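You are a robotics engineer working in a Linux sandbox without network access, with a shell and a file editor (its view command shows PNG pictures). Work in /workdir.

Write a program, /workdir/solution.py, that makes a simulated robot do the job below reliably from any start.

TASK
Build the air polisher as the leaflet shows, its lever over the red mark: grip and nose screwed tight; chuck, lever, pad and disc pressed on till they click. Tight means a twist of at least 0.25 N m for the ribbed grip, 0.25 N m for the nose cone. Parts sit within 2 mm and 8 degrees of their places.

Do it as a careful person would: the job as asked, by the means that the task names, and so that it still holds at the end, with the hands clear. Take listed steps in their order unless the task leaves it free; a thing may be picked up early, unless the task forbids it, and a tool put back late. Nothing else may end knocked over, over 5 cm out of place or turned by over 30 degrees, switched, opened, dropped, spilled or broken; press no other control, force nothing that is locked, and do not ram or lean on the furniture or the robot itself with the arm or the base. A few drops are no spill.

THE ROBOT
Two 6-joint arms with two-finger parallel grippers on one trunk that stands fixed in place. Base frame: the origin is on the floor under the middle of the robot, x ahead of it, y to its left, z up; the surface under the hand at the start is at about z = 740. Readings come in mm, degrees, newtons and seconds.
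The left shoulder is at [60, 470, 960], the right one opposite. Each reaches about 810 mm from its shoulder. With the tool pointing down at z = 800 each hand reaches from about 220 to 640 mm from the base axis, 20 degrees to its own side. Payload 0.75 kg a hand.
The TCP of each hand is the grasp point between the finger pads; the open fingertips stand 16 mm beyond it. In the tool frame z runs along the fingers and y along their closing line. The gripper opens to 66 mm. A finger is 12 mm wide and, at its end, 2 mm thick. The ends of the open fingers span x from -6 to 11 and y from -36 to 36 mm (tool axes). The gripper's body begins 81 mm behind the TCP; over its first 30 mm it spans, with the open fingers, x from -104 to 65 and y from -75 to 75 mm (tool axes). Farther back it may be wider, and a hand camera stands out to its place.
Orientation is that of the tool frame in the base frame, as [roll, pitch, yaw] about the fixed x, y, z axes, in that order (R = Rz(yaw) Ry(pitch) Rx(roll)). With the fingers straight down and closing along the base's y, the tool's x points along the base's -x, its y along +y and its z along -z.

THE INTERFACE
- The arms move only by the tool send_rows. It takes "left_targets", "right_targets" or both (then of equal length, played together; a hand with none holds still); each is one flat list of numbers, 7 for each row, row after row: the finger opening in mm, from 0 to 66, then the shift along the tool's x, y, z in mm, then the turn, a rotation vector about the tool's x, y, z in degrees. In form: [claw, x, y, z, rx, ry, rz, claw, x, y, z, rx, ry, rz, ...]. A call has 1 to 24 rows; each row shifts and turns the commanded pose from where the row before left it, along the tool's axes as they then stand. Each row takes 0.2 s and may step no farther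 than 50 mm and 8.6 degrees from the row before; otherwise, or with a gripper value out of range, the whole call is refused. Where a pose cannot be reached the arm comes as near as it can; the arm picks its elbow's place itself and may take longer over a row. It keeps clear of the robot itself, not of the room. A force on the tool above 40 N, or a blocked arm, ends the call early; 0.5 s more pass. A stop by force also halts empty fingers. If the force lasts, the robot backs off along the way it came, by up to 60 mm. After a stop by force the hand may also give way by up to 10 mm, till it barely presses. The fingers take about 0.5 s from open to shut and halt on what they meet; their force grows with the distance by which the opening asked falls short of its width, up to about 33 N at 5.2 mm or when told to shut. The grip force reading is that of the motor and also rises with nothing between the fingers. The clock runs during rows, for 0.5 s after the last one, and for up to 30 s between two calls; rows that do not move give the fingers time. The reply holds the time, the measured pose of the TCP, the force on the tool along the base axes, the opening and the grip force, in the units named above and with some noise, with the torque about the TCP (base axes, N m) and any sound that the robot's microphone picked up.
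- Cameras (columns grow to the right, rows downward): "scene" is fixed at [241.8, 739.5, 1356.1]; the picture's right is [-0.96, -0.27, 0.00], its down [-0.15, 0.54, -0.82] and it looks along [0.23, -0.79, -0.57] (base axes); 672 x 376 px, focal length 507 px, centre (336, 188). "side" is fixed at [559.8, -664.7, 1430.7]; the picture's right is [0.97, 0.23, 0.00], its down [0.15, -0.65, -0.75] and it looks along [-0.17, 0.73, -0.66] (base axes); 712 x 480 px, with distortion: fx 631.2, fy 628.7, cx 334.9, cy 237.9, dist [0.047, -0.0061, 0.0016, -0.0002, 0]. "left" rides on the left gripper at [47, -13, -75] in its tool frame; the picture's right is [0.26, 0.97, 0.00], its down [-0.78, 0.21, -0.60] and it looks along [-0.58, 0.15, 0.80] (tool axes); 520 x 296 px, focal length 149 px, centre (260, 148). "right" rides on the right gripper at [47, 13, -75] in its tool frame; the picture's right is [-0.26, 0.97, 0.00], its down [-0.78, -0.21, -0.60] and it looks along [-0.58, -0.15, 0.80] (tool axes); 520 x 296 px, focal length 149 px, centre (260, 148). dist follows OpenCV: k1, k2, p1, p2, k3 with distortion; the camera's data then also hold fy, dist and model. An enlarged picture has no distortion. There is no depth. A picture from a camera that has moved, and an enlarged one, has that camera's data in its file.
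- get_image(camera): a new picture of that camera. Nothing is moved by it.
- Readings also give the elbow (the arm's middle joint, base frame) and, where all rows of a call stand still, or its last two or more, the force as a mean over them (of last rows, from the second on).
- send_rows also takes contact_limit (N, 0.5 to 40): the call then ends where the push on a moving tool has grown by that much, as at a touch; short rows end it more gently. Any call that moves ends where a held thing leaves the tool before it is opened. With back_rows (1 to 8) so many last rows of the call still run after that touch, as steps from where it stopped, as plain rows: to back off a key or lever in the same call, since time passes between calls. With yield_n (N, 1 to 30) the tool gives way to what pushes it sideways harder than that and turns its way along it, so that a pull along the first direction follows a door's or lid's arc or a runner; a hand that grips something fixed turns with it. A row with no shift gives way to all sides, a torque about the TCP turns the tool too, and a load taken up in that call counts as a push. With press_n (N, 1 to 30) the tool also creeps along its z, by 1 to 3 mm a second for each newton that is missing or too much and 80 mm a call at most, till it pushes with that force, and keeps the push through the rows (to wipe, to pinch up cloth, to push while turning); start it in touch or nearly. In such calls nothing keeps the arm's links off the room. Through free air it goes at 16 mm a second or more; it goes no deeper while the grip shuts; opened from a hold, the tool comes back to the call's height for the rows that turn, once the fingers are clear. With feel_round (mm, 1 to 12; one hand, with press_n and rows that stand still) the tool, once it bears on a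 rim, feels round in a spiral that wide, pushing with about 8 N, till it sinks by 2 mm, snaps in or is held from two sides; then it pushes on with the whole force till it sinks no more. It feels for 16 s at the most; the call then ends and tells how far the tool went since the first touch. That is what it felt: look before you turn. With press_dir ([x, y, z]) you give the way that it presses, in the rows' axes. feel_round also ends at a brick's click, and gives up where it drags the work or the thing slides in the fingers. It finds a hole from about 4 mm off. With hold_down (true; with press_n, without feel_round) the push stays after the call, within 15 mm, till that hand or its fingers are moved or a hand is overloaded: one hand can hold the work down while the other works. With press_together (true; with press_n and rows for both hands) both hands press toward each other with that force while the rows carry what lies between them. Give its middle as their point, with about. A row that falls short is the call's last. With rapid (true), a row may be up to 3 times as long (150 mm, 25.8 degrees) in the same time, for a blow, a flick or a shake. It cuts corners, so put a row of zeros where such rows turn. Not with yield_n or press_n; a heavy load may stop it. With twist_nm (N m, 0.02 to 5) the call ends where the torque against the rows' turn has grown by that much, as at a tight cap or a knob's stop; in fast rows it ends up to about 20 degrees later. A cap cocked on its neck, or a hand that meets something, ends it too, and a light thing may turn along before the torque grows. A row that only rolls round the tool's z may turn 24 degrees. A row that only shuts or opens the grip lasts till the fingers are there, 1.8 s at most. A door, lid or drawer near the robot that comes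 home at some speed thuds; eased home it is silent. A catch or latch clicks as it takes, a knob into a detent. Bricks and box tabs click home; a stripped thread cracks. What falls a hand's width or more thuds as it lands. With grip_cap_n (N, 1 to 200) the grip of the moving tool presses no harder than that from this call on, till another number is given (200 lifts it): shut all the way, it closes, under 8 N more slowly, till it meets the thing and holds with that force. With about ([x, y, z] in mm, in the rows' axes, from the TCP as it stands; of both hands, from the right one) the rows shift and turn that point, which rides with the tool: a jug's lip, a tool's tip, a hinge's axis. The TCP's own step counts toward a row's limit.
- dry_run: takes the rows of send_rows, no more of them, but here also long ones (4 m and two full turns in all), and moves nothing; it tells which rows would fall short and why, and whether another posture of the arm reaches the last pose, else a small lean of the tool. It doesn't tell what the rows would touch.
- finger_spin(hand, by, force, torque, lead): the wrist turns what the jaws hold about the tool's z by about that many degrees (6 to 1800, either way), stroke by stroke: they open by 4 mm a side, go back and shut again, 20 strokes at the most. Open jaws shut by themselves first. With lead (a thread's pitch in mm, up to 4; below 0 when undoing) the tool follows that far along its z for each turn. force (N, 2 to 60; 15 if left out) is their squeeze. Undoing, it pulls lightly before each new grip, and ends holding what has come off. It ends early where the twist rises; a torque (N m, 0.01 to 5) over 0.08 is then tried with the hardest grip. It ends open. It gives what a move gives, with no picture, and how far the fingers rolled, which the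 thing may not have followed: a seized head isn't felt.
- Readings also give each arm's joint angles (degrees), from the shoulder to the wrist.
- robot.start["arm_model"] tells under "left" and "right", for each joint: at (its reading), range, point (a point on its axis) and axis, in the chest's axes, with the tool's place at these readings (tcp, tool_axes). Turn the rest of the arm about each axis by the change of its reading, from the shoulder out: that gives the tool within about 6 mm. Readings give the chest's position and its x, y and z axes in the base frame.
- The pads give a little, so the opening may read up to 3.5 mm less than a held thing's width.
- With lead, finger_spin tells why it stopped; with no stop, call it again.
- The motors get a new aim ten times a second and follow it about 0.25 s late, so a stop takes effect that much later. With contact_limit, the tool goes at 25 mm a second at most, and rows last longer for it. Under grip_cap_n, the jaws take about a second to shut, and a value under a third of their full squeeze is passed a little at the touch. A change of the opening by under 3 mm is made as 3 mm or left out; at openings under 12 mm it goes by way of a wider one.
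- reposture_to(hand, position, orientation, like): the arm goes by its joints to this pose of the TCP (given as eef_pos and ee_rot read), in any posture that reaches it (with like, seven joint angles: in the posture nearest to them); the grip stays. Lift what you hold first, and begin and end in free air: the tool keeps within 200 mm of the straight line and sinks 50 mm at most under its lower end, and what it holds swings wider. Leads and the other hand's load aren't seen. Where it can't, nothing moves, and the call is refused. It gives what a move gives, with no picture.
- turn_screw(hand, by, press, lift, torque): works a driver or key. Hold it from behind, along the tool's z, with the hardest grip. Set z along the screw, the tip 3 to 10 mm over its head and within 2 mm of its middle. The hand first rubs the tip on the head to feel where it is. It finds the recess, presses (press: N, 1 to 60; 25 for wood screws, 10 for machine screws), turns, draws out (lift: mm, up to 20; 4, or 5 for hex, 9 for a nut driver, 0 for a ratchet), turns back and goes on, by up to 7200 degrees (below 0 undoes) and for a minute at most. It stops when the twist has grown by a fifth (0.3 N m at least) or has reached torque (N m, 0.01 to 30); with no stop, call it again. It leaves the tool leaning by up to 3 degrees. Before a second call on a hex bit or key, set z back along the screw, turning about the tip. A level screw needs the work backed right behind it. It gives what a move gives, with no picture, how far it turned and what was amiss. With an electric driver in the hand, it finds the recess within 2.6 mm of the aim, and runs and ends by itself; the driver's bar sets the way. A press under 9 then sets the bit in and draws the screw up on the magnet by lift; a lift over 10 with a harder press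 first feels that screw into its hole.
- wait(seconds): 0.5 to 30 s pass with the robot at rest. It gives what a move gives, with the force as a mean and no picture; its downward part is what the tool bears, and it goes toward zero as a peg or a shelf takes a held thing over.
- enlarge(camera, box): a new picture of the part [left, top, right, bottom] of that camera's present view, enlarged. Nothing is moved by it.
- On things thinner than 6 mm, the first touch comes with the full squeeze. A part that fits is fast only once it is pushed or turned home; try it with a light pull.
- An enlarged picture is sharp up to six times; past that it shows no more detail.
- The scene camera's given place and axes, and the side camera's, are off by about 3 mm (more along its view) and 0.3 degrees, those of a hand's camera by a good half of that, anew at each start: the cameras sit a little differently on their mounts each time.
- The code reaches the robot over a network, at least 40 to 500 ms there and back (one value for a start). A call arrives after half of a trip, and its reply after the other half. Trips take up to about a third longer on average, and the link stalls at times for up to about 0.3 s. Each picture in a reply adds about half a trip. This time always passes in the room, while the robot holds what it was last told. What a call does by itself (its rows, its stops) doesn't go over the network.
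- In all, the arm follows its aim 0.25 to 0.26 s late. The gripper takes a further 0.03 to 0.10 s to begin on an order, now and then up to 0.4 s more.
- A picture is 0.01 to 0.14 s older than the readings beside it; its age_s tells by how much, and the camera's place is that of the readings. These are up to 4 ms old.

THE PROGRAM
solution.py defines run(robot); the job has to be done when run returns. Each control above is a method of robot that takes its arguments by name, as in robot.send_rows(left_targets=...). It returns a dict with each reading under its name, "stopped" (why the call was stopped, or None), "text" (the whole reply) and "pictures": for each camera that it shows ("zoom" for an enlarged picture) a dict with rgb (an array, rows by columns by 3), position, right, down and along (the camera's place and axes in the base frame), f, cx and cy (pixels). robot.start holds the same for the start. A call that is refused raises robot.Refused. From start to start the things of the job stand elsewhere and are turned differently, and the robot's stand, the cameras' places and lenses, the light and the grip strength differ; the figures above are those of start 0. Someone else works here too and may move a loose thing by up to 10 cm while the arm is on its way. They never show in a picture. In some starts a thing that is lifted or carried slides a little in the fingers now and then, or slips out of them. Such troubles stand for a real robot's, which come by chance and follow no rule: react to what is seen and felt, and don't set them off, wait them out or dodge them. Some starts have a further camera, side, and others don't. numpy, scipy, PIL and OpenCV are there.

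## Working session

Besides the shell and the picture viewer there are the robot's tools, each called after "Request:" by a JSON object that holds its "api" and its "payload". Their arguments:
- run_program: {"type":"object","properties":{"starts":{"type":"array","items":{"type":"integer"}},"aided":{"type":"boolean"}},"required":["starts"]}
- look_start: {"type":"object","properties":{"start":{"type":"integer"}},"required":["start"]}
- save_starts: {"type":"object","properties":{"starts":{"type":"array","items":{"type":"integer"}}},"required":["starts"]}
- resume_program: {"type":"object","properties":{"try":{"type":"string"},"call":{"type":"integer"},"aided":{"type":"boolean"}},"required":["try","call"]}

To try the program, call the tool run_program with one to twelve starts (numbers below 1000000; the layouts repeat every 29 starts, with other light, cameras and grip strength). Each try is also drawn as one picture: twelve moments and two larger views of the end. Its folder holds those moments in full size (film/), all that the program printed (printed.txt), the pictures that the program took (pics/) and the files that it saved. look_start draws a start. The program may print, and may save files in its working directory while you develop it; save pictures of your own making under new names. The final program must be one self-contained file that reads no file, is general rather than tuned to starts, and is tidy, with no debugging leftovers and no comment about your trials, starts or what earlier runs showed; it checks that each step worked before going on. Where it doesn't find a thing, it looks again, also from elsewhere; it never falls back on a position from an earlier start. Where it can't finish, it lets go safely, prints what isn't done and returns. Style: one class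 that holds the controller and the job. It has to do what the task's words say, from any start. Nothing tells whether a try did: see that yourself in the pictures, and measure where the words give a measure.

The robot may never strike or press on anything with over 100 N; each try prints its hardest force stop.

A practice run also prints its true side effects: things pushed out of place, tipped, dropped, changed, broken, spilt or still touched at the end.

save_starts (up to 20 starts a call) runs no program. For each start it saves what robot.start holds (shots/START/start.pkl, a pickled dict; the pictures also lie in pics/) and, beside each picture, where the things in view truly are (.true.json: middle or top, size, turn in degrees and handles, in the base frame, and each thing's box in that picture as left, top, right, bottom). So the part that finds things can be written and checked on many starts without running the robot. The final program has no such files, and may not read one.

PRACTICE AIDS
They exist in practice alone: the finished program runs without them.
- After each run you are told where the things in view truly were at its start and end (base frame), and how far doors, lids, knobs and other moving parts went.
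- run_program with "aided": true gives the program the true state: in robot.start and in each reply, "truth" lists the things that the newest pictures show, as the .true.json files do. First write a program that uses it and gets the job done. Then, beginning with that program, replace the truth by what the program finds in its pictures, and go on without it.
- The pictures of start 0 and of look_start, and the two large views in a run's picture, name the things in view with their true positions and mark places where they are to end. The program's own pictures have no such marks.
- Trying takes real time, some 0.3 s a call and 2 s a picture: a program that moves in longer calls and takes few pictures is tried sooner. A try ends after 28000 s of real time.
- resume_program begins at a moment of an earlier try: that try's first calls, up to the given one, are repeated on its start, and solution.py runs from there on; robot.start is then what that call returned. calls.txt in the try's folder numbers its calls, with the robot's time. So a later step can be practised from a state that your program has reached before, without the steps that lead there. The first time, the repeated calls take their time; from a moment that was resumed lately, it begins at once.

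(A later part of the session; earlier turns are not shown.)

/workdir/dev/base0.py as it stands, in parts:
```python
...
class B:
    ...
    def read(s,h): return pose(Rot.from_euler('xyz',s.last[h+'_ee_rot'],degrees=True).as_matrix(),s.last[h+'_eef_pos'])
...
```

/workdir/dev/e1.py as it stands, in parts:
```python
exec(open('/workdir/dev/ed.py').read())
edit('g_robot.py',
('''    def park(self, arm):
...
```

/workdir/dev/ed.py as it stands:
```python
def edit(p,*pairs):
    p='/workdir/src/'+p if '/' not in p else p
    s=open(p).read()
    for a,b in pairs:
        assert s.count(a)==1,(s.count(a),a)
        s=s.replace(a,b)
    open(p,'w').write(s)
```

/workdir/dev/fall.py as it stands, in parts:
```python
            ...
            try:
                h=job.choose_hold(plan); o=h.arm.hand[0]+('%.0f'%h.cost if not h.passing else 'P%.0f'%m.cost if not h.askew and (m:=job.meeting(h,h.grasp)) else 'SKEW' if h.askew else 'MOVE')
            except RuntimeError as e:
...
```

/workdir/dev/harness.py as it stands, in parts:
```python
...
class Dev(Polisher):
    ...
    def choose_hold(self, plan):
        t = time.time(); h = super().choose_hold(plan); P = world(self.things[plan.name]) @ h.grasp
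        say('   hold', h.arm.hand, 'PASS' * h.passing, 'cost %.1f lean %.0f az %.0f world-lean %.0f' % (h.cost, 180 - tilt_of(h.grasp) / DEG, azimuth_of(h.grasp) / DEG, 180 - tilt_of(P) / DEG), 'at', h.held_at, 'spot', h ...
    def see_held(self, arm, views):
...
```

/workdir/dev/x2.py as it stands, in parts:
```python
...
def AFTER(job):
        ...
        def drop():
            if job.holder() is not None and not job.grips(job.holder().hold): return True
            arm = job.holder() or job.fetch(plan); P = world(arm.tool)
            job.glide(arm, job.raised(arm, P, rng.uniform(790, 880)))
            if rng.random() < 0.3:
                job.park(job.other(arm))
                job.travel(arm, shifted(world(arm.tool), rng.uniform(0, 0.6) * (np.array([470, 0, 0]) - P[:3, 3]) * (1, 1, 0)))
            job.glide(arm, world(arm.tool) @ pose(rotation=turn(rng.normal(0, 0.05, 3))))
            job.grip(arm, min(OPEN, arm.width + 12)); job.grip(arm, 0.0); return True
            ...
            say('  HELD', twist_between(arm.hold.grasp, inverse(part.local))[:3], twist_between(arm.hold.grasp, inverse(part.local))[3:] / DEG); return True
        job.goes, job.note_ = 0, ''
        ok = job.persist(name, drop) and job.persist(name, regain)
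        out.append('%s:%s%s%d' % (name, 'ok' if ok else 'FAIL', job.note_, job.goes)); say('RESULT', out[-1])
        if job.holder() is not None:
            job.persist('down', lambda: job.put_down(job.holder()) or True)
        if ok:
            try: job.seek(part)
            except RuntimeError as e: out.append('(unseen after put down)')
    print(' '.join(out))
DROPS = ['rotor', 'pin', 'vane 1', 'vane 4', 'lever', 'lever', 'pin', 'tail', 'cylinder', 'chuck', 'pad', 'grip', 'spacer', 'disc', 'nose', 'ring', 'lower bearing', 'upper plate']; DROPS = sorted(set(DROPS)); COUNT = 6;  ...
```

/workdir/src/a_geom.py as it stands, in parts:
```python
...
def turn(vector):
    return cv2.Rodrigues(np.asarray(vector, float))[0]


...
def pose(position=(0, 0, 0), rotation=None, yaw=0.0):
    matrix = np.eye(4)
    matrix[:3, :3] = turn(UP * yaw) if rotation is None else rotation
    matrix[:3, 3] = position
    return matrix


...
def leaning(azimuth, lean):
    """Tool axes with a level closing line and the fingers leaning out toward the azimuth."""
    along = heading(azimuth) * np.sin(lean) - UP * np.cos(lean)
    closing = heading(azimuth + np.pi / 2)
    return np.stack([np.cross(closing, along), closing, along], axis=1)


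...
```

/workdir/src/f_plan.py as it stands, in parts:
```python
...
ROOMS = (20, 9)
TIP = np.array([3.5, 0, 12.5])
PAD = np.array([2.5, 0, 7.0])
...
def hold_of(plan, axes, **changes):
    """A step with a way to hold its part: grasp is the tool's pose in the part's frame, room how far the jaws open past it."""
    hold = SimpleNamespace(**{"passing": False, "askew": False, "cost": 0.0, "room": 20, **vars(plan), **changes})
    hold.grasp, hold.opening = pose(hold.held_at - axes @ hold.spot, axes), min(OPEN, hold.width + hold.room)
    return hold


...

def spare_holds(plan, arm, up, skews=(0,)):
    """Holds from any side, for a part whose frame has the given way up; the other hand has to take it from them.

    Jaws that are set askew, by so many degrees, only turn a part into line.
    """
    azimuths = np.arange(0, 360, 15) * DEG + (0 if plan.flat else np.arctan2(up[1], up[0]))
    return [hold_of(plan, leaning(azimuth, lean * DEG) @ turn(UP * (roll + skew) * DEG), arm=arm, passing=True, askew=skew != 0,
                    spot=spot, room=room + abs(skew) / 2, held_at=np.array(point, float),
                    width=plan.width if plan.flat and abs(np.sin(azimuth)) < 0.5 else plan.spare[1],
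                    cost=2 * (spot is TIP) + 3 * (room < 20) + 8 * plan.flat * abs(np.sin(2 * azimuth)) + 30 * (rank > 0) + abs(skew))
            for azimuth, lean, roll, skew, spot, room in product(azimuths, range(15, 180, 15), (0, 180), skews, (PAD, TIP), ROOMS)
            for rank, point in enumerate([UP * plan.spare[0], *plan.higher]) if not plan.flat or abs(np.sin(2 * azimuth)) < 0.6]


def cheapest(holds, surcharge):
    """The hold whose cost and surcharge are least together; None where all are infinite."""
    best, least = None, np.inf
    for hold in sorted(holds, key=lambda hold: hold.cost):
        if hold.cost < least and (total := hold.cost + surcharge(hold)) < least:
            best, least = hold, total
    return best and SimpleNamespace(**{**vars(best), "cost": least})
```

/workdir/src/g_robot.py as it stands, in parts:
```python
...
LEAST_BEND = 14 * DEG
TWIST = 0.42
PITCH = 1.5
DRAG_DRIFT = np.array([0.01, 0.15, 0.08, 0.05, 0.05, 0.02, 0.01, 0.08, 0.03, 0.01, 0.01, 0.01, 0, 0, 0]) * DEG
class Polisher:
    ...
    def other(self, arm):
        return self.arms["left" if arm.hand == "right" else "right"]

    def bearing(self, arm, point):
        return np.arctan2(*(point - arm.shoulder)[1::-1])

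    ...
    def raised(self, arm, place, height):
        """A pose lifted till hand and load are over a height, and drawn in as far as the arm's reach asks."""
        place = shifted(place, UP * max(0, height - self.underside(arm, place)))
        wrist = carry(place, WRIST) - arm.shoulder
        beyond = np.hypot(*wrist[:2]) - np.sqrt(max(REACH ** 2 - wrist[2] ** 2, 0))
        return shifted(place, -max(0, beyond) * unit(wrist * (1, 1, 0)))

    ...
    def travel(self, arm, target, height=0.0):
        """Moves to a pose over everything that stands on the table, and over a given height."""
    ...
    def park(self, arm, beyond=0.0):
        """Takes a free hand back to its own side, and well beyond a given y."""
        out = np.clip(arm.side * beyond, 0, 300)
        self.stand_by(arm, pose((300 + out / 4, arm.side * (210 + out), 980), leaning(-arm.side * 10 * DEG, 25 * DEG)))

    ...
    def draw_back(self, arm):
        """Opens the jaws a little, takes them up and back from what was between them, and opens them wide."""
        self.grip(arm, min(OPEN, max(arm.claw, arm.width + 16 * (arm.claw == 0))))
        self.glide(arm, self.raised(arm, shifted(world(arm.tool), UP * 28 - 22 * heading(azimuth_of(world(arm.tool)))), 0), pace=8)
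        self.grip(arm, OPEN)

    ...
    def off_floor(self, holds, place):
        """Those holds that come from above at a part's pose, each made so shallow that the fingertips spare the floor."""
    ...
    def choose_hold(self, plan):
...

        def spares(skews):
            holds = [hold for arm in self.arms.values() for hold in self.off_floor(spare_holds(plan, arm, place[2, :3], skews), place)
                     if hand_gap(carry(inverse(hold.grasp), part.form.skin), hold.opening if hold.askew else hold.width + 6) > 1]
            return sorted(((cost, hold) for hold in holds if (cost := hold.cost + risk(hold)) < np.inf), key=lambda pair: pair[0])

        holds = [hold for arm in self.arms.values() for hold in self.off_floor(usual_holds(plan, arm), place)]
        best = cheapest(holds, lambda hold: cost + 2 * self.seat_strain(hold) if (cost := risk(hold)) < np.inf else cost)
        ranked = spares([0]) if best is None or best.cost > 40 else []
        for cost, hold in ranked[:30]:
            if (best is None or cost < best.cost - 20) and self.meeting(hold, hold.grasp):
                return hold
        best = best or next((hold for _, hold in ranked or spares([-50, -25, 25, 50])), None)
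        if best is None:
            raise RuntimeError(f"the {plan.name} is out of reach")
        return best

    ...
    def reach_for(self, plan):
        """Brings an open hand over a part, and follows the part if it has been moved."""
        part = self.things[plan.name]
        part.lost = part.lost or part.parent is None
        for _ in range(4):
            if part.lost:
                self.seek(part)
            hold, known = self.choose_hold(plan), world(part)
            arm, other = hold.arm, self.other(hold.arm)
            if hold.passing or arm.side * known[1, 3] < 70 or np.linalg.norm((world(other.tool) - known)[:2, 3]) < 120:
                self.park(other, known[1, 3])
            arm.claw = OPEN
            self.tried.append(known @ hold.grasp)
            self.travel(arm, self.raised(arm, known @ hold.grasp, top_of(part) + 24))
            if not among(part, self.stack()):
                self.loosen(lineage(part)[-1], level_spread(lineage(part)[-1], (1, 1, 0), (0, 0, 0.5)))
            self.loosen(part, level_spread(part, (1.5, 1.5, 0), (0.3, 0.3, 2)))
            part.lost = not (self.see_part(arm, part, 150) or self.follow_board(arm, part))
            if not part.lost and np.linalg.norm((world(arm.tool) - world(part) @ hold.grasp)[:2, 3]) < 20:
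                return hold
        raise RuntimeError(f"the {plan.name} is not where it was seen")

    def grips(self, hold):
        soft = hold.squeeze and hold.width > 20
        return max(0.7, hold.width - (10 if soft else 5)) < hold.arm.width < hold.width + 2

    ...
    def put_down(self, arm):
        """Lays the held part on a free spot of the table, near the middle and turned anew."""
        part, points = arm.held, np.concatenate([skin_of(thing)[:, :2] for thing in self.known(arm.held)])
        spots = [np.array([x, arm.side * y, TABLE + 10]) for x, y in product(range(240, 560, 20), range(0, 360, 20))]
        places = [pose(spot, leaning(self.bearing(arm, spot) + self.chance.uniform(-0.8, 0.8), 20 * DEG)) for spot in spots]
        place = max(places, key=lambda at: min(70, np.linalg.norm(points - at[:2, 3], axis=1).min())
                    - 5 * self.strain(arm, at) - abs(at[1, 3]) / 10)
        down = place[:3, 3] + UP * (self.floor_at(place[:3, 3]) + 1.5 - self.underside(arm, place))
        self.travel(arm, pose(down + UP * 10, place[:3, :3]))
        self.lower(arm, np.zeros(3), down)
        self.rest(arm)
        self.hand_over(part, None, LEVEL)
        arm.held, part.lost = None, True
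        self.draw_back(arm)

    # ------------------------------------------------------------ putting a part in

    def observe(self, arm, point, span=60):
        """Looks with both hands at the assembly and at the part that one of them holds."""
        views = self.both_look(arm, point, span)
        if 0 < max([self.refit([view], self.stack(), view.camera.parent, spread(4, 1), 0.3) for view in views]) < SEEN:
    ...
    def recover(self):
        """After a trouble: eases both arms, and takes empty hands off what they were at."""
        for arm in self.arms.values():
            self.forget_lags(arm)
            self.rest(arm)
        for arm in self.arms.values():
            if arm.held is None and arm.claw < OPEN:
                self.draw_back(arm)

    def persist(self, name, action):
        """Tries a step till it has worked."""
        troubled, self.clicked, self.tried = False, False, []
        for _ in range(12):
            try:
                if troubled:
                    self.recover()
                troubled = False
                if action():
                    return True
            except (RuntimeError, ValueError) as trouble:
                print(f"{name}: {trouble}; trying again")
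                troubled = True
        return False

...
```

```bash
cd /workdir && python - <<'E'
exec(open('dev/ed.py').read())
s=open('src/f_plan.py').read()
a=s.index('def spare_holds('); b=s.index('def cheapest(')
s=s[:a]+'''def spare_holds(plan, arm, place):
    """Holds from any side, for a part at a pose; the other hand has to take it from them."""
    azimuths = np.arange(0, 360, 15) * DEG + (0 if plan.flat else np.arctan2(place[2, 1], place[2, 0]))
    return [hold_of(plan, leaning(azimuth, lean * DEG) @ turn(UP * roll), arm=arm, passing=True, spot=spot, room=room,
                    held_at=np.array(point, float), width=plan.width if plan.flat and abs(np.sin(azimuth)) < 0.5 else plan.spare[1],
                    cost=2 * (spot is TIP) + 3 * (room < 20) + 8 * plan.flat * abs(np.sin(2 * azimuth)) + 30 * (rank > 0))
            for azimuth, lean, roll, spot, room in product(azimuths, range(15, 180, 15), (0, np.pi), (PAD, TIP), ROOMS)
            for rank, point in enumerate([UP * plan.spare[0], *plan.higher]) if not plan.flat or abs(np.sin(2 * azimuth)) < 0.6]


def askew_holds(plan, arm, place):
    """Pinches that are not square to a part at a pose, and only turn it into line with the jaws."""
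    turns = [place[:3, :3].T @ leaning(azimuth * DEG, lean * DEG) for azimuth, lean in product(range(-100, 101, 10), range(15, 51, 7))]
    return [hold_of(plan, axes, arm=arm, askew=True, spot=TIP, room=room, held_at=np.array(point, float), width=plan.spare[1],
                    cost=30 * axes[2, 1] ** 2 + 3 * (room < 40))
            for axes, room, point in product(turns, (25, 40), [UP * plan.spare[0], plan.held_at, *plan.higher])]


'''+s[b:]
open('src/f_plan.py','w').write(s)
edit('g_robot.py',('''        def spares(skews):
            holds = [hold for arm in self.arms.values() for hold in self.off_floor(spare_holds(plan, arm, place[2, :3], skews), place)
''','''        def rank(source):
            holds = [hold for arm in self.arms.values() for hold in self.off_floor(source(plan, arm, place), place)
'''),('ranked = spares([0]) if','ranked = rank(spare_holds) if'),('spares([-50, -25, 25, 50])','rank(askew_holds)'),
('if hold.passing or arm.side * known','if hold.passing or hold.askew or arm.side * known'))
edit('/workdir/dev/fall.py',("if not h.passing else","if not (h.passing or h.askew) else"),("P[2,:3]","P"),("'SKEW' if","'SKEW%.0f'%(np.arcsin(abs(h.grasp[2,1]))/DEG) if"))
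E
timeout 570 python dev/fall.py pin,lever,rotor 8
```

```text
pin 90 lP3 lSKEW44 X(216 216 11 gap -3/-4 at 606,74) lP3 lP6 lP3 lP3 lP5 5s
lever 90 rSKEW49 rP8 rP6 rP10 rP7 rP10 rP6 rP10 3s
lever 90 rP13 rP16 rMOVE rP9 rP11 X(744 448 1 gap -15/-15 at 599,-41) rSKEW61 rP9 2s
lever 84 rMOVE rSKEW25 rMOVE rP4 rP4 rP3 rMOVE rP8 2s
lever 100 rSKEW32 rMOVE rP8 rSKEW34 rP10 rSKEW30 rP9 rP10 2s
rotor 90 lP3 lP3 lP5 lSKEW35 lP3 lP4 lP6 lP3 3s
rotor 102 lP5 lP3 lP3 lP3 lP3 lP3 lP3 lP3 3s
```

```bash
cd /workdir && python - <<'E'
exec(open('dev/ed.py').read())
edit('f_plan.py',('"askew": False, "cost"','"askew": False, "troubles": 0, "cost"'))
edit('g_robot.py',('''        """After a trouble: eases both arms, and takes empty hands off what they were at."""''','''        """After a trouble: eases both arms, takes empty hands off what they were at, and gives up a hold that does not serve."""'''),
('''                self.draw_back(arm)

    def persist''','''                self.draw_back(arm)
            elif arm.held is not None and self.grips(arm.hold):
                arm.hold.troubles += 1
                if arm.hold.troubles > 2:
                    self.put_down(arm)

    def persist'''),
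('for _ in range(12):\n            try:','for _ in range(TRIES):\n            try:'),
('TWIST = 0.42\n','TRIES = 14\nTWIST = 0.42\n'))
s=open('dev/x2.py').read()
s=s.replace("""            if rng.random() < 0.3:
""","""            if name in ('pin', 'lever') and rng.random() < 0.6:
                job.park(job.other(arm)); c = np.array([rng.uniform(560, 600), arm.side * rng.uniform(60, 90), 850.])
                job.travel(arm, job.raised(arm, pose(c, leaning(job.bearing(arm, c) + rng.uniform(-.7, .7), 40 * DEG)), 800))
            elif rng.random() < 0.3:
""")
s=s[:s.index("DROPS = ['rotor'")]+"DROPS = ['rotor', 'pin', 'vane 2', 'lever']; COUNT = 4; SEED = 1; TRIES = 5\n"
s=s.replace("            except RuntimeError as e: out.append('(unseen after put down)')","            except RuntimeError as e: out.append('(%s after put down)' % e)\n            job.sightings = []")
open('dev/x3.py','w').write(s)
edit('/workdir/dev/harness.py',("'PASS' * h.passing","'PASS' * h.passing + 'SKEW' * h.askew"))
E
python dev/lint.py; ./mk.sh survey "" dev/x3.py
```

```text
unused lathe z
unused shape k
unused blank_out floor
unused ceiling held
unused meeting giver
unused meeting shut
unused meeting cost
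unused meeting gap
unused meeting turned
unused is_sunk reds
unused swing start
unused wind centre
unused see_rotor centre
unused see_rotor yaw
attrs {'sightings', 'cov', 'tracked', 'robot', 'reply', 'arms', 'things', 'clicked', 'tried', 'chance'}
unused methods {'__init__', 'build'}
unused globals ['run']
max line 146 lines 2122
```

Request:
{"api": "run_program", "payload": {"starts": [4,8,11,12,14,17]}}

```text
start 4: the program ran to its end; ended at 866 s after 506 calls; force stops 1, the hardest at 40 N; side effects: none; picture: runs/036_start4/film.png
truly, at the start (base frame, mm): tail head middle [446.0, -184.0, 771.0], turned -60.0 degrees; exhaust ring middle [512.0, -308.0, 760.0], turned -60.0 degrees; locating pin middle [617.0, 144.0, 779.0], turned -77.0 degrees; ball bearing middle [454.0, 167.0, 762.0], turned -77.0 degrees; end plate middle [439.0, 240.0, 760.0], turned -77.0 degrees; ball bearing middle [506.0, 179.0, 762.0], turned -77.0 degrees; end plate middle [511.0, 256.0, 760.0], turned -77.0 degrees; motor cylinder middle [586.0, 273.0, 776.0], turned -77.0 degrees; rotor middle [600.0, 200.0, 796.0], turned -77.0 degrees; vane middle [466.0, 110.0, 765.0], turned -77.0 degrees; vane middle [502.0, 118.0, 765.0], turned -77.0 degrees; vane middle [537.0, 126.0, 765.0], turned -77.0 degrees; vane middle [572.0, 134.0, 765.0], turned -77.0 degrees; shaft spacer middle [551.0, 189.0, 764.0], turned -77.0 degrees; ribbed grip middle [642.0, -228.0, 794.0], turned -60.0 degrees; nose cone middle [538.0, -177.0, 771.0], turned -60.0 degrees
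truly, at the end (base frame, mm): tail head middle [447.0, -185.0, 771.0], turned -61.0 degrees; exhaust ring middle [512.0, -309.0, 760.0], turned -61.0 degrees; locating pin middle [587.0, 122.0, 758.0], turned -55.0 degrees; ball bearing middle [453.0, 167.0, 762.0], turned -77.0 degrees; end plate middle [438.0, 240.0, 760.0], turned -77.0 degrees; ball bearing middle [505.0, 179.0, 762.0], turned -77.0 degrees; end plate middle [510.0, 256.0, 760.0], turned -77.0 degrees; motor cylinder middle [585.0, 273.0, 776.0], turned -77.0 degrees; rotor middle [399.0, 35.0, 755.0], turned 150.0 degrees; vane middle [465.0, 111.0, 765.0], turned -77.0 degrees; vane middle [270.0, 0.0, 760.0], turned -127.0 degrees; vane middle [537.0, 127.0, 765.0], turned -77.0 degrees; vane middle [571.0, 134.0, 765.0], turned -77.0 degrees; shaft spacer middle [550.0, 189.0, 764.0], turned -77.0 degrees; ribbed grip middle [642.0, -231.0, 794.0], turned -60.0 degrees; nose cone middle [540.0, -179.0, 771.0], turned -61.0 degrees
rotor:okP1 pin:FAIL5 vane 2:okP1 lever:ok2
done ['survey'] calls 506 real 1068

start 8: the program ran to its end; ended at 813 s after 572 calls; force stops 0; side effects: none; picture: runs/036_start8/film.png
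truly, at the start (base frame, mm): tail head middle [456.0, -173.0, 771.0], turned -71.0 degrees; exhaust ring middle [496.0, -307.0, 760.0], turned -71.0 degrees; locating pin middle [511.0, 142.0, 779.0], turned -64.0 degrees; ball bearing middle [347.0, 127.0, 762.0], turned -64.0 degrees; end plate middle [316.0, 194.0, 760.0], turned -64.0 degrees; ball bearing middle [396.0, 151.0, 762.0], turned -64.0 degrees; end plate middle [383.0, 227.0, 760.0], turned -64.0 degrees; motor cylinder middle [451.0, 260.0, 776.0], turned -64.0 degrees; rotor middle [482.0, 193.0, 796.0], turned -64.0 degrees; vane middle [373.0, 75.0, 765.0], turned -64.0 degrees; vane middle [405.0, 91.0, 765.0], turned -64.0 degrees; vane middle [437.0, 106.0, 765.0], turned -64.0 degrees; vane middle [470.0, 122.0, 765.0], turned -64.0 degrees; shaft spacer middle [437.0, 171.0, 764.0], turned -64.0 degrees; ribbed grip middle [639.0, -254.0, 794.0], turned -71.0 degrees; nose cone middle [548.0, -184.0, 771.0], turned -71.0 degrees
truly, at the end (base frame, mm): tail head middle [456.0, -173.0, 771.0], turned -71.0 degrees; exhaust ring middle [496.0, -307.0, 760.0], turned -71.0 degrees; locating pin middle [567.0, 118.0, 742.0], turned 17.0 degrees; ball bearing middle [347.0, 128.0, 762.0], turned -64.0 degrees; end plate middle [316.0, 195.0, 760.0], turned -64.0 degrees; ball bearing middle [395.0, 151.0, 762.0], turned -64.0 degrees; end plate middle [383.0, 228.0, 760.0], turned -64.0 degrees; motor cylinder middle [451.0, 261.0, 776.0], turned -64.0 degrees; rotor middle [566.0, 379.0, 755.0], turned -94.0 degrees; vane middle [372.0, 76.0, 765.0], turned -64.0 degrees; vane middle [265.0, -1.0, 760.0], turned -119.0 degrees; vane middle [437.0, 107.0, 765.0], turned -64.0 degrees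; vane middle [469.0, 123.0, 765.0], turned -64.0 degrees; shaft spacer middle [437.0, 171.0, 764.0], turned -64.0 degrees; ribbed grip middle [639.0, -254.0, 794.0], turned -71.0 degrees; nose cone middle [548.0, -184.0, 771.0], turned -71.0 degrees
vane 2:okP1 pin:FAIL5 lever:FAIL5 rotor:FAIL5
done ['survey'] calls 572 real 1011

start 11: the program ran to its end; ended at 784 s after 518 calls; force stops 0; side effects: none; picture: runs/036_start11/film.png
truly, at the start (base frame, mm): tail head middle [465.0, -116.0, 771.0], turned -107.0 degrees; exhaust ring middle [419.0, -248.0, 760.0], turned -107.0 degrees; locating pin middle [475.0, 121.0, 779.0], turned -111.0 degrees; ball bearing middle [353.0, 231.0, 762.0], turned -111.0 degrees; end plate middle [382.0, 300.0, 760.0], turned -111.0 degrees; ball bearing middle [403.0, 212.0, 762.0], turned -111.0 degrees; end plate middle [451.0, 273.0, 760.0], turned -111.0 degrees; motor cylinder middle [522.0, 245.0, 776.0], turned -111.0 degrees; rotor middle [493.0, 177.0, 796.0], turned -111.0 degrees; vane middle [332.0, 177.0, 765.0], turned -111.0 degrees; vane middle [365.0, 164.0, 765.0], turned -111.0 degrees; vane middle [399.0, 151.0, 765.0], turned -111.0 degrees; vane middle [432.0, 138.0, 765.0], turned -111.0 degrees; shaft spacer middle [446.0, 195.0, 764.0], turned -111.0 degrees; ribbed grip middle [565.0, -290.0, 794.0], turned -107.0 degrees; nose cone middle [532.0, -179.0, 771.0], turned -107.0 degrees
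truly, at the end (base frame, mm): tail head middle [465.0, -116.0, 771.0], turned -107.0 degrees; exhaust ring middle [419.0, -248.0, 760.0], turned -107.0 degrees; locating pin middle [539.0, 118.0, 742.0], turned -159.0 degrees; ball bearing middle [353.0, 231.0, 762.0], turned -111.0 degrees; end plate middle [382.0, 300.0, 760.0], turned -111.0 degrees; ball bearing middle [403.0, 212.0, 762.0], turned -111.0 degrees; end plate middle [451.0, 273.0, 760.0], turned -111.0 degrees; motor cylinder middle [521.0, 245.0, 776.0], turned -111.0 degrees; rotor middle [406.0, 36.0, 755.0], turned -51.0 degrees; vane middle [332.0, 177.0, 765.0], turned -111.0 degrees; vane middle [296.0, -7.0, 745.0], turned 120.0 degrees; vane middle [399.0, 151.0, 765.0], turned -111.0 degrees; vane middle [432.0, 138.0, 765.0], turned -111.0 degrees; shaft spacer middle [446.0, 195.0, 764.0], turned -111.0 degrees; ribbed grip middle [565.0, -289.0, 794.0], turned -107.0 degrees; nose cone middle [533.0, -179.0, 771.0], turned -107.0 degrees
pin:FAIL5 vane 2:ok1 lever:FAIL5 rotor:okP1
done ['survey'] calls 518 real 952

start 12: the program ran to its end; ended at 992 s after 607 calls; force stops 0; side effects: none; picture: runs/036_start12/film.png
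truly, at the start (base frame, mm): tail head middle [366.0, -123.0, 771.0], turned -97.0 degrees; exhaust ring middle [345.0, -261.0, 760.0], turned -97.0 degrees; locating pin middle [477.0, 133.0, 779.0], turned -94.0 degrees; ball bearing middle [328.0, 203.0, 762.0], turned -94.0 degrees; end plate middle [335.0, 277.0, 760.0], turned -94.0 degrees; ball bearing middle [381.0, 199.0, 762.0], turned -94.0 degrees; end plate middle [409.0, 271.0, 760.0], turned -94.0 degrees; motor cylinder middle [485.0, 265.0, 776.0], turned -94.0 degrees; rotor middle [477.0, 191.0, 796.0], turned -94.0 degrees; vane middle [323.0, 145.0, 765.0], turned -94.0 degrees; vane middle [359.0, 142.0, 765.0], turned -94.0 degrees; vane middle [395.0, 140.0, 765.0], turned -94.0 degrees; vane middle [431.0, 137.0, 765.0], turned -94.0 degrees; shaft spacer middle [427.0, 195.0, 764.0], turned -94.0 degrees; ribbed grip middle [496.0, -276.0, 794.0], turned -97.0 degrees; nose cone middle [444.0, -173.0, 771.0], turned -97.0 degrees
truly, at the end (base frame, mm): tail head middle [366.0, -123.0, 771.0], turned -97.0 degrees; exhaust ring middle [345.0, -261.0, 760.0], turned -97.0 degrees; locating pin middle [532.0, 78.0, 742.0], turned -105.0 degrees; ball bearing middle [328.0, 204.0, 762.0], turned -95.0 degrees; end plate middle [336.0, 278.0, 760.0], turned -95.0 degrees; ball bearing middle [382.0, 200.0, 762.0], turned -95.0 degrees; end plate middle [409.0, 272.0, 760.0], turned -95.0 degrees; motor cylinder middle [485.0, 266.0, 776.0], turned -95.0 degrees; rotor middle [236.0, -55.0, 755.0], turned -13.0 degrees; vane middle [323.0, 146.0, 765.0], turned -95.0 degrees; vane middle [344.0, -5.0, 760.0], turned -109.0 degrees; vane middle [395.0, 141.0, 765.0], turned -95.0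 degrees; vane middle [431.0, 138.0, 765.0], turned -94.0 degrees; shaft spacer middle [427.0, 196.0, 764.0], turned -95.0 degrees; ribbed grip middle [496.0, -276.0, 794.0], turned -97.0 degrees; nose cone middle [444.0, -173.0, 771.0], turned -97.0 degrees
vane 2:okP1 lever:FAIL5 pin:FAIL5 rotor:okP1
done ['survey'] calls 607 real 1142

start 14: the program ran to its end; ended at 839 s after 523 calls; force stops 0; side effects: none; picture: runs/036_start14/film.png
truly, at the start (base frame, mm): tail head middle [385.0, -80.0, 771.0], turned -110.0 degrees; exhaust ring middle [332.0, -209.0, 760.0], turned -110.0 degrees; locating pin middle [515.0, 114.0, 779.0], turned -86.0 degrees; ball bearing middle [357.0, 162.0, 762.0], turned -86.0 degrees; end plate middle [354.0, 236.0, 760.0], turned -86.0 degrees; ball bearing middle [411.0, 165.0, 762.0], turned -86.0 degrees; end plate middle [428.0, 241.0, 760.0], turned -86.0 degrees; motor cylinder middle [504.0, 246.0, 776.0], turned -86.0 degrees; rotor middle [507.0, 172.0, 796.0], turned -86.0 degrees; vane middle [361.0, 104.0, 765.0], turned -86.0 degrees; vane middle [397.0, 106.0, 765.0], turned -86.0 degrees; vane middle [433.0, 109.0, 765.0], turned -86.0 degrees; vane middle [469.0, 111.0, 765.0], turned -86.0 degrees; shaft spacer middle [457.0, 168.0, 764.0], turned -86.0 degrees; ribbed grip middle [476.0, -258.0, 794.0], turned -110.0 degrees; nose cone middle [449.0, -146.0, 771.0], turned -110.0 degrees
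truly, at the end (base frame, mm): tail head middle [385.0, -80.0, 771.0], turned -110.0 degrees; exhaust ring middle [332.0, -209.0, 760.0], turned -110.0 degrees; locating pin middle [515.0, 59.0, 742.0], turned 75.0 degrees; ball bearing middle [357.0, 166.0, 762.0], turned -86.0 degrees; end plate middle [354.0, 239.0, 760.0], turned -86.0 degrees; ball bearing middle [410.0, 169.0, 762.0], turned -87.0 degrees; end plate middle [428.0, 244.0, 760.0], turned -86.0 degrees; motor cylinder middle [504.0, 248.0, 776.0], turned -87.0 degrees; rotor middle [290.0, -116.0, 755.0], turned 16.0 degrees; vane middle [359.0, 110.0, 765.0], turned -87.0 degrees; vane middle [248.0, 10.0, 745.0], turned -136.0 degrees; vane middle [431.0, 113.0, 765.0], turned -84.0 degrees; vane middle [467.0, 115.0, 765.0], turned -85.0 degrees; shaft spacer middle [456.0, 172.0, 764.0], turned -86.0 degrees; ribbed grip middle [476.0, -258.0, 794.0], turned -110.0 degrees; nose cone middle [449.0, -146.0, 771.0], turned -110.0 degrees
vane 2:okP1 pin:FAIL5 rotor:okP1 lever:okP4
done ['survey'] calls 523 real 1041

start 17: the program ran to its end; ended at 1000 s after 656 calls; force stops 0; side effects: none; picture: runs/036_start17/film.png
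truly, at the start (base frame, mm): tail head middle [440.0, -104.0, 771.0], turned -123.0 degrees; exhaust ring middle [359.0, -219.0, 760.0], turned -123.0 degrees; locating pin middle [514.0, 170.0, 779.0], turned -62.0 degrees; ball bearing middle [351.0, 149.0, 762.0], turned -62.0 degrees; end plate middle [318.0, 215.0, 760.0], turned -62.0 degrees; ball bearing middle [399.0, 174.0, 762.0], turned -62.0 degrees; end plate middle [384.0, 250.0, 760.0], turned -62.0 degrees; motor cylinder middle [451.0, 286.0, 776.0], turned -62.0 degrees; rotor middle [484.0, 219.0, 796.0], turned -62.0 degrees; vane middle [378.0, 98.0, 765.0], turned -62.0 degrees; vane middle [410.0, 115.0, 765.0], turned -62.0 degrees; vane middle [442.0, 132.0, 765.0], turned -62.0 degrees; vane middle [474.0, 149.0, 765.0], turned -62.0 degrees; shaft spacer middle [440.0, 196.0, 764.0], turned -62.0 degrees; ribbed grip middle [488.0, -299.0, 794.0], turned -123.0 degrees; nose cone middle [487.0, -184.0, 771.0], turned -123.0 degrees
truly, at the end (base frame, mm): tail head middle [439.0, -104.0, 771.0], turned -123.0 degrees; exhaust ring middle [358.0, -219.0, 760.0], turned -123.0 degrees; locating pin middle [566.0, 105.0, 742.0], turned -150.0 degrees; ball bearing middle [362.0, 160.0, 762.0], turned -60.0 degrees; end plate middle [326.0, 224.0, 760.0], turned -59.0 degrees; ball bearing middle [408.0, 187.0, 762.0], turned -60.0 degrees; end plate middle [389.0, 262.0, 760.0], turned -59.0 degrees; motor cylinder middle [454.0, 301.0, 776.0], turned -60.0 degrees; rotor middle [259.0, 52.0, 755.0], turned -5.0 degrees; vane middle [391.0, 111.0, 765.0], turned -59.0 degrees; vane middle [402.0, 78.0, 741.0], turned -59.0 degrees; vane middle [452.0, 148.0, 765.0], turned -59.0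 degrees; vane middle [483.0, 166.0, 765.0], turned -59.0 degrees; shaft spacer middle [447.0, 211.0, 764.0], turned -59.0 degrees; ribbed grip middle [487.0, -299.0, 794.0], turned -123.0 degrees; nose cone middle [486.0, -184.0, 771.0], turned -123.0 degrees
rotor:okP1 lever:FAIL5 pin:FAIL5 vane 2:FAIL5
done ['survey'] calls 656 real 1250
```

```bash
cd /workdir; ls; wc -l src/*; for s in 4 8 11 12 14 17; do echo "=== $s"; grep -n "RESULT\|^== \|!!" runs/036_start$s/log.txt | cut -c1-220 | head -50; done
```

```text
__pycache__
dev
mk.sh
ov.sh
pics
runs
shots
solution.py
src
start0
   140 src/a_geom.py
   165 src/b_shapes.py
   115 src/c_parts.py
   299 src/d_sight.py
    42 src/e_chain.py
   113 src/f_plan.py
  1248 src/g_robot.py
  2122 total
=== 4
1:== survey at call 0, time 0, real 0
19:== drop rotor at call 12
162:RESULT rotor:okP1
255:== drop pin at call 120
355:!! pin: a place is out of the left arm's reach; trying again
429:!! pin: a place is out of the left arm's reach; trying again
518:!! pin: the pin is not well in the jaws; trying again
589:!! pin: a place is out of the left arm's reach; trying again
660:!! pin: a place is out of the left arm's reach; trying again
661:RESULT pin:FAIL5
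662:== drop vane 2 at call 294
804:RESULT vane 2:okP1
893:== drop lever at call 402
1054:!! lever: stopped in row 21 (left hand): the force on the tool passed its limit at 40 N (the readings are from after the stop) (hand on the other arm); the commanded pose is now the measured one; trying again
1059:RESULT lever:ok2
1180:!! rotor:okP1 pin:FAIL5 vane 2:okP1 lever:ok2
1181:!! done ['survey'] calls 506 real 1068
=== 8
1:== survey at call 0, time 0, real 0
19:== drop vane 2 at call 12
161:RESULT vane 2:okP1
253:== drop pin at call 128
337:!! pin: a place is out of the left arm's reach; trying again
400:!! pin: a place is out of the left arm's reach; trying again
470:!! pin: a place is out of the left arm's reach; trying again
539:!! pin: a place is out of the left arm's reach; trying again
603:!! pin: a place is out of the left arm's reach; trying again
604:RESULT pin:FAIL5
605:== drop lever at call 273
746:!! lever: the lever is out of reach; trying again
862:!! lever: the lever is out of reach; trying again
989:!! lever: the lever is not well in the jaws; trying again
1111:!! lever: the lever is out of reach; trying again
1227:!! lever: the lever is out of reach; trying again
1228:RESULT lever:FAIL5
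1229:== drop rotor at call 421
1325:!! rotor: a place is out of the left arm's reach; trying again
1402:!! rotor: a place is out of the left arm's reach; trying again
1479:!! rotor: a place is out of the left arm's reach; trying again
1557:!! rotor: a place is out of the left arm's reach; trying again
1634:!! rotor: a place is out of the left arm's reach; trying again
1635:RESULT rotor:FAIL5
1636:!! vane 2:okP1 pin:FAIL5 lever:FAIL5 rotor:FAIL5
1637:!! done ['survey'] calls 572 real 1011
=== 11
1:== survey at call 0, time 0, real 0
19:== drop pin at call 12
115:!! pin: the pin is not where it was seen; trying again
189:!! pin: the pin is out of reach; trying again
262:!! pin: the pin is out of reach; trying again
333:!! pin: the pin is out of reach; trying again
405:!! pin: the pin is out of reach; trying again
406:RESULT pin:FAIL5
407:== drop vane 2 at call 160
527:RESULT vane 2:ok1
611:== drop lever at call 255
756:!! lever: the lever is out of reach; trying again
874:!! lever: the lever is out of reach; trying again
988:!! lever: the lever is out of reach; trying again
1117:!! lever: the lever is not well in the jaws; trying again
1239:!! lever: the lever is out of reach; trying again
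1240:RESULT lever:FAIL5
1241:== drop rotor at call 408
1397:RESULT rotor:okP1
1489:!! pin:FAIL5 vane 2:ok1 lever:FAIL5 rotor:okP1
1490:!! done ['survey'] calls 518 real 952
=== 12
1:== survey at call 0, time 0, real 0
19:== drop vane 2 at call 12
155:RESULT vane 2:okP1
251:== drop lever at call 131
405:!! lever: the lever is not well in the jaws; trying again
536:!! lever: the jaws do not get round the lever; trying again
670:!! lever: the lever is not well in the jaws; trying again
799:!! lever: the lever is not well in the jaws; trying again
932:!! lever: the lever is not well in the jaws; trying again
933:RESULT lever:FAIL5
934:== drop pin at call 352
1025:!! pin: a place is out of the left arm's reach; trying again
1095:!! pin: a place is out of the left arm's reach; trying again
1162:!! pin: a place is out of the left arm's reach; trying again
1229:!! pin: a place is out of the left arm's reach; trying again
1299:!! pin: a place is out of the left arm's reach; trying again
1300:RESULT pin:FAIL5
1301:== drop rotor at call 497
1449:RESULT rotor:okP1
1547:!! vane 2:okP1 lever:FAIL5 pin:FAIL5 rotor:okP1
1548:!! done ['survey'] calls 607 real 1142
=== 14
1:== survey at call 0, time 0, real 0
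20:== drop vane 2 at call 12
153:RESULT vane 2:okP1
242:== drop pin at call 117
327:!! pin: the pin is out of reach; trying again
397:!! pin: the pin is out of reach; trying again
463:!! pin: a place is out of the left arm's reach; trying again
530:!! pin: a place is out of the left arm's reach; trying again
599:!! pin: a place is out of the left arm's reach; trying again
600:RESULT pin:FAIL5
601:== drop rotor at call 253
739:RESULT rotor:okP1
840:== drop lever at call 359
988:!! lever: the lever is not to be seen in the jaws; trying again
991:!! lever: the lever is not to be seen in the jaws; trying again
994:!! lever: the lever is not to be seen in the jaws; trying again
1157:RESULT lever:okP4
1277:!! vane 2:okP1 pin:FAIL5 rotor:okP1 lever:okP4
1278:!! done ['survey'] calls 523 real 1041
=== 17
1:== survey at call 0, time 0, real 0
19:== drop rotor at call 12
168:RESULT rotor:okP1
269:== drop lever at call 122
423:!! lever: the jaws do not get round the lever; trying again
543:!! lever: the lever is out of reach; trying again
679:!! lever: the lever is not well in the jaws; trying again
813:!! lever: the lever is not well in the jaws; trying again
949:!! lever: the lever is not well in the jaws; trying again
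950:RESULT lever:FAIL5
951:== drop pin at call 324
1044:!! pin: the pin is out of reach; trying again
1116:!! pin: the pin is out of reach; trying again
1189:!! pin: the pin is out of reach; trying again
1260:!! pin: the pin is out of reach; trying again
1331:!! pin: the pin is out of reach; trying again
1332:RESULT pin:FAIL5
1333:== drop vane 2 at call 464
1444:!! vane 2: something holds the right hand back; trying again
1545:!! vane 2: the vane 2 is not well in the jaws; trying again
1647:!! vane 2: the vane 2 is not well in the jaws; trying again
1732:!! vane 2: a place is out of the left arm's reach; trying again
1813:!! vane 2: the vane 2 is out of reach; trying again
1814:RESULT vane 2:FAIL5
1815:!! rotor:okP1 lever:FAIL5 pin:FAIL5 vane 2:FAIL5
1816:!! done ['survey'] calls 656 real 1250
```

```bash
cd /workdir; cat dev/x3.py; cat dev/lg.sh; cat mk.sh
```

```text
def nominal(self, plan):
    if plan.base == 'fixture' or among(self.things[plan.base], self.stack()): return world(self.things[plan.base]) @ plan.seat
    if plan.base == 'rotor': return world(self.things['fixture']) @ pose((-10.2, 0, 71))
    return nominal(self, STEPS[plan.base]) @ plan.seat
Dev.seat_of = nominal
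def AFTER(job):
    """drop a part on purpose, recover it up to a usual hold, then lay it down"""
    key = int(abs(job.robot.start['left_eef_pos'][0] * 10 + job.robot.start['right_eef_pos'][1] * 10)); rng = np.random.default_rng(key + SEED); out = []
    for name in rng.permutation(DROPS)[:COUNT]:
        name = str(name); plan = STEPS[name]; part = job.things[name]; say('== drop %s at call %d' % (name, job.robot.n))
        def drop():
            if job.holder() is not None and not job.grips(job.holder().hold): return True
            arm = job.holder() or job.fetch(plan); P = world(arm.tool)
            job.glide(arm, job.raised(arm, P, rng.uniform(790, 880)))
            if name in ('pin', 'lever') and rng.random() < 0.6:
                job.park(job.other(arm)); c = np.array([rng.uniform(560, 600), arm.side * rng.uniform(60, 90), 850.])
                job.travel(arm, job.raised(arm, pose(c, leaning(job.bearing(arm, c) + rng.uniform(-.7, .7), 40 * DEG)), 800))
            elif rng.random() < 0.3:
                job.park(job.other(arm))
                job.travel(arm, shifted(world(arm.tool), rng.uniform(0, 0.6) * (np.array([470, 0, 0]) - P[:3, 3]) * (1, 1, 0)))
            job.glide(arm, world(arm.tool) @ pose(rotation=turn(rng.normal(0, 0.05, 3))))
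            job.grip(arm, min(OPEN, arm.width + 12)); job.grip(arm, 0.0); return True
        def regain():
            job.goes += 1; arm = job.holder()
            if arm is not None and not job.grips(arm.hold): job.release(arm, plan)
            arm = job.holder() or job.fetch(plan)
            if arm.hold.passing or job.seat_strain(arm.hold, inverse(arm.held.local)) == np.inf: arm = job.pass_on(arm); job.note_ = 'P'
            job.park(job.other(arm), -arm.side * 30)
            T = pose((380, arm.side * 60, 900), yaw=job.bearing(arm, np.array([380, arm.side * 60, 0])) - azimuth_of(inverse(part.local))) @ inverse(part.local)
            job.travel(arm, T); job.loosen(part, job.slide(arm, (1.5, 0.2, 1.5), (0.5, 3, 0.5)))
            job.see_held(arm, job.both_look(arm, middle(part), 50 + size_of(part.form)))
            say('  HELD', twist_between(arm.hold.grasp, inverse(part.local))[:3], twist_between(arm.hold.grasp, inverse(part.local))[3:] / DEG); return True
        job.goes, job.note_ = 0, ''
        ok = job.persist(name, drop) and job.persist(name, regain)
        out.append('%s:%s%s%d' % (name, 'ok' if ok else 'FAIL', job.note_, job.goes)); say('RESULT', out[-1])
        if job.holder() is not None:
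            job.persist('down', lambda: job.put_down(job.holder()) or True)
        if ok:
            try: job.seek(part)
            except RuntimeError as e: out.append('(%s after put down)' % e)
            job.sightings = []
    print(' '.join(out))
DROPS = ['rotor', 'pin', 'vane 2', 'lever']; COUNT = 4; SEED = 1; TRIES = 5
#!/bin/bash
# lg.sh RUN stage [pattern-to-drop]
awk -v s="== $2 at" 'index($0,s)==1{p=1;print;next} /^==/{p=0} p' /workdir/runs/$1/log.txt | sed "s/np.float64//g; s/  */ /g; s/\[ /[/g; s/ \]/]/g; s/\. / /g; s/\.\]/]/g; s/^ //; s/^steer //" | grep -vE "${3:-zzzz}" | cut -c1-${4:-130}
#!/bin/bash
# mk.sh UNTIL [RESUME-snapshot] [extra file]
cd /workdir
cat src/[a-g]_*.py dev/harness.py > solution.py
echo "UNTIL='$1'; RESUME='${2:+/workdir/$2}'" >> solution.py
[ -n "$3" ] && cat $3 >> solution.py
python -m py_compile solution.py
[ -n "$2" ] && python -c "
import pickle; print('call',pickle.load(open('$2','rb'))[0])"
exit 0
```

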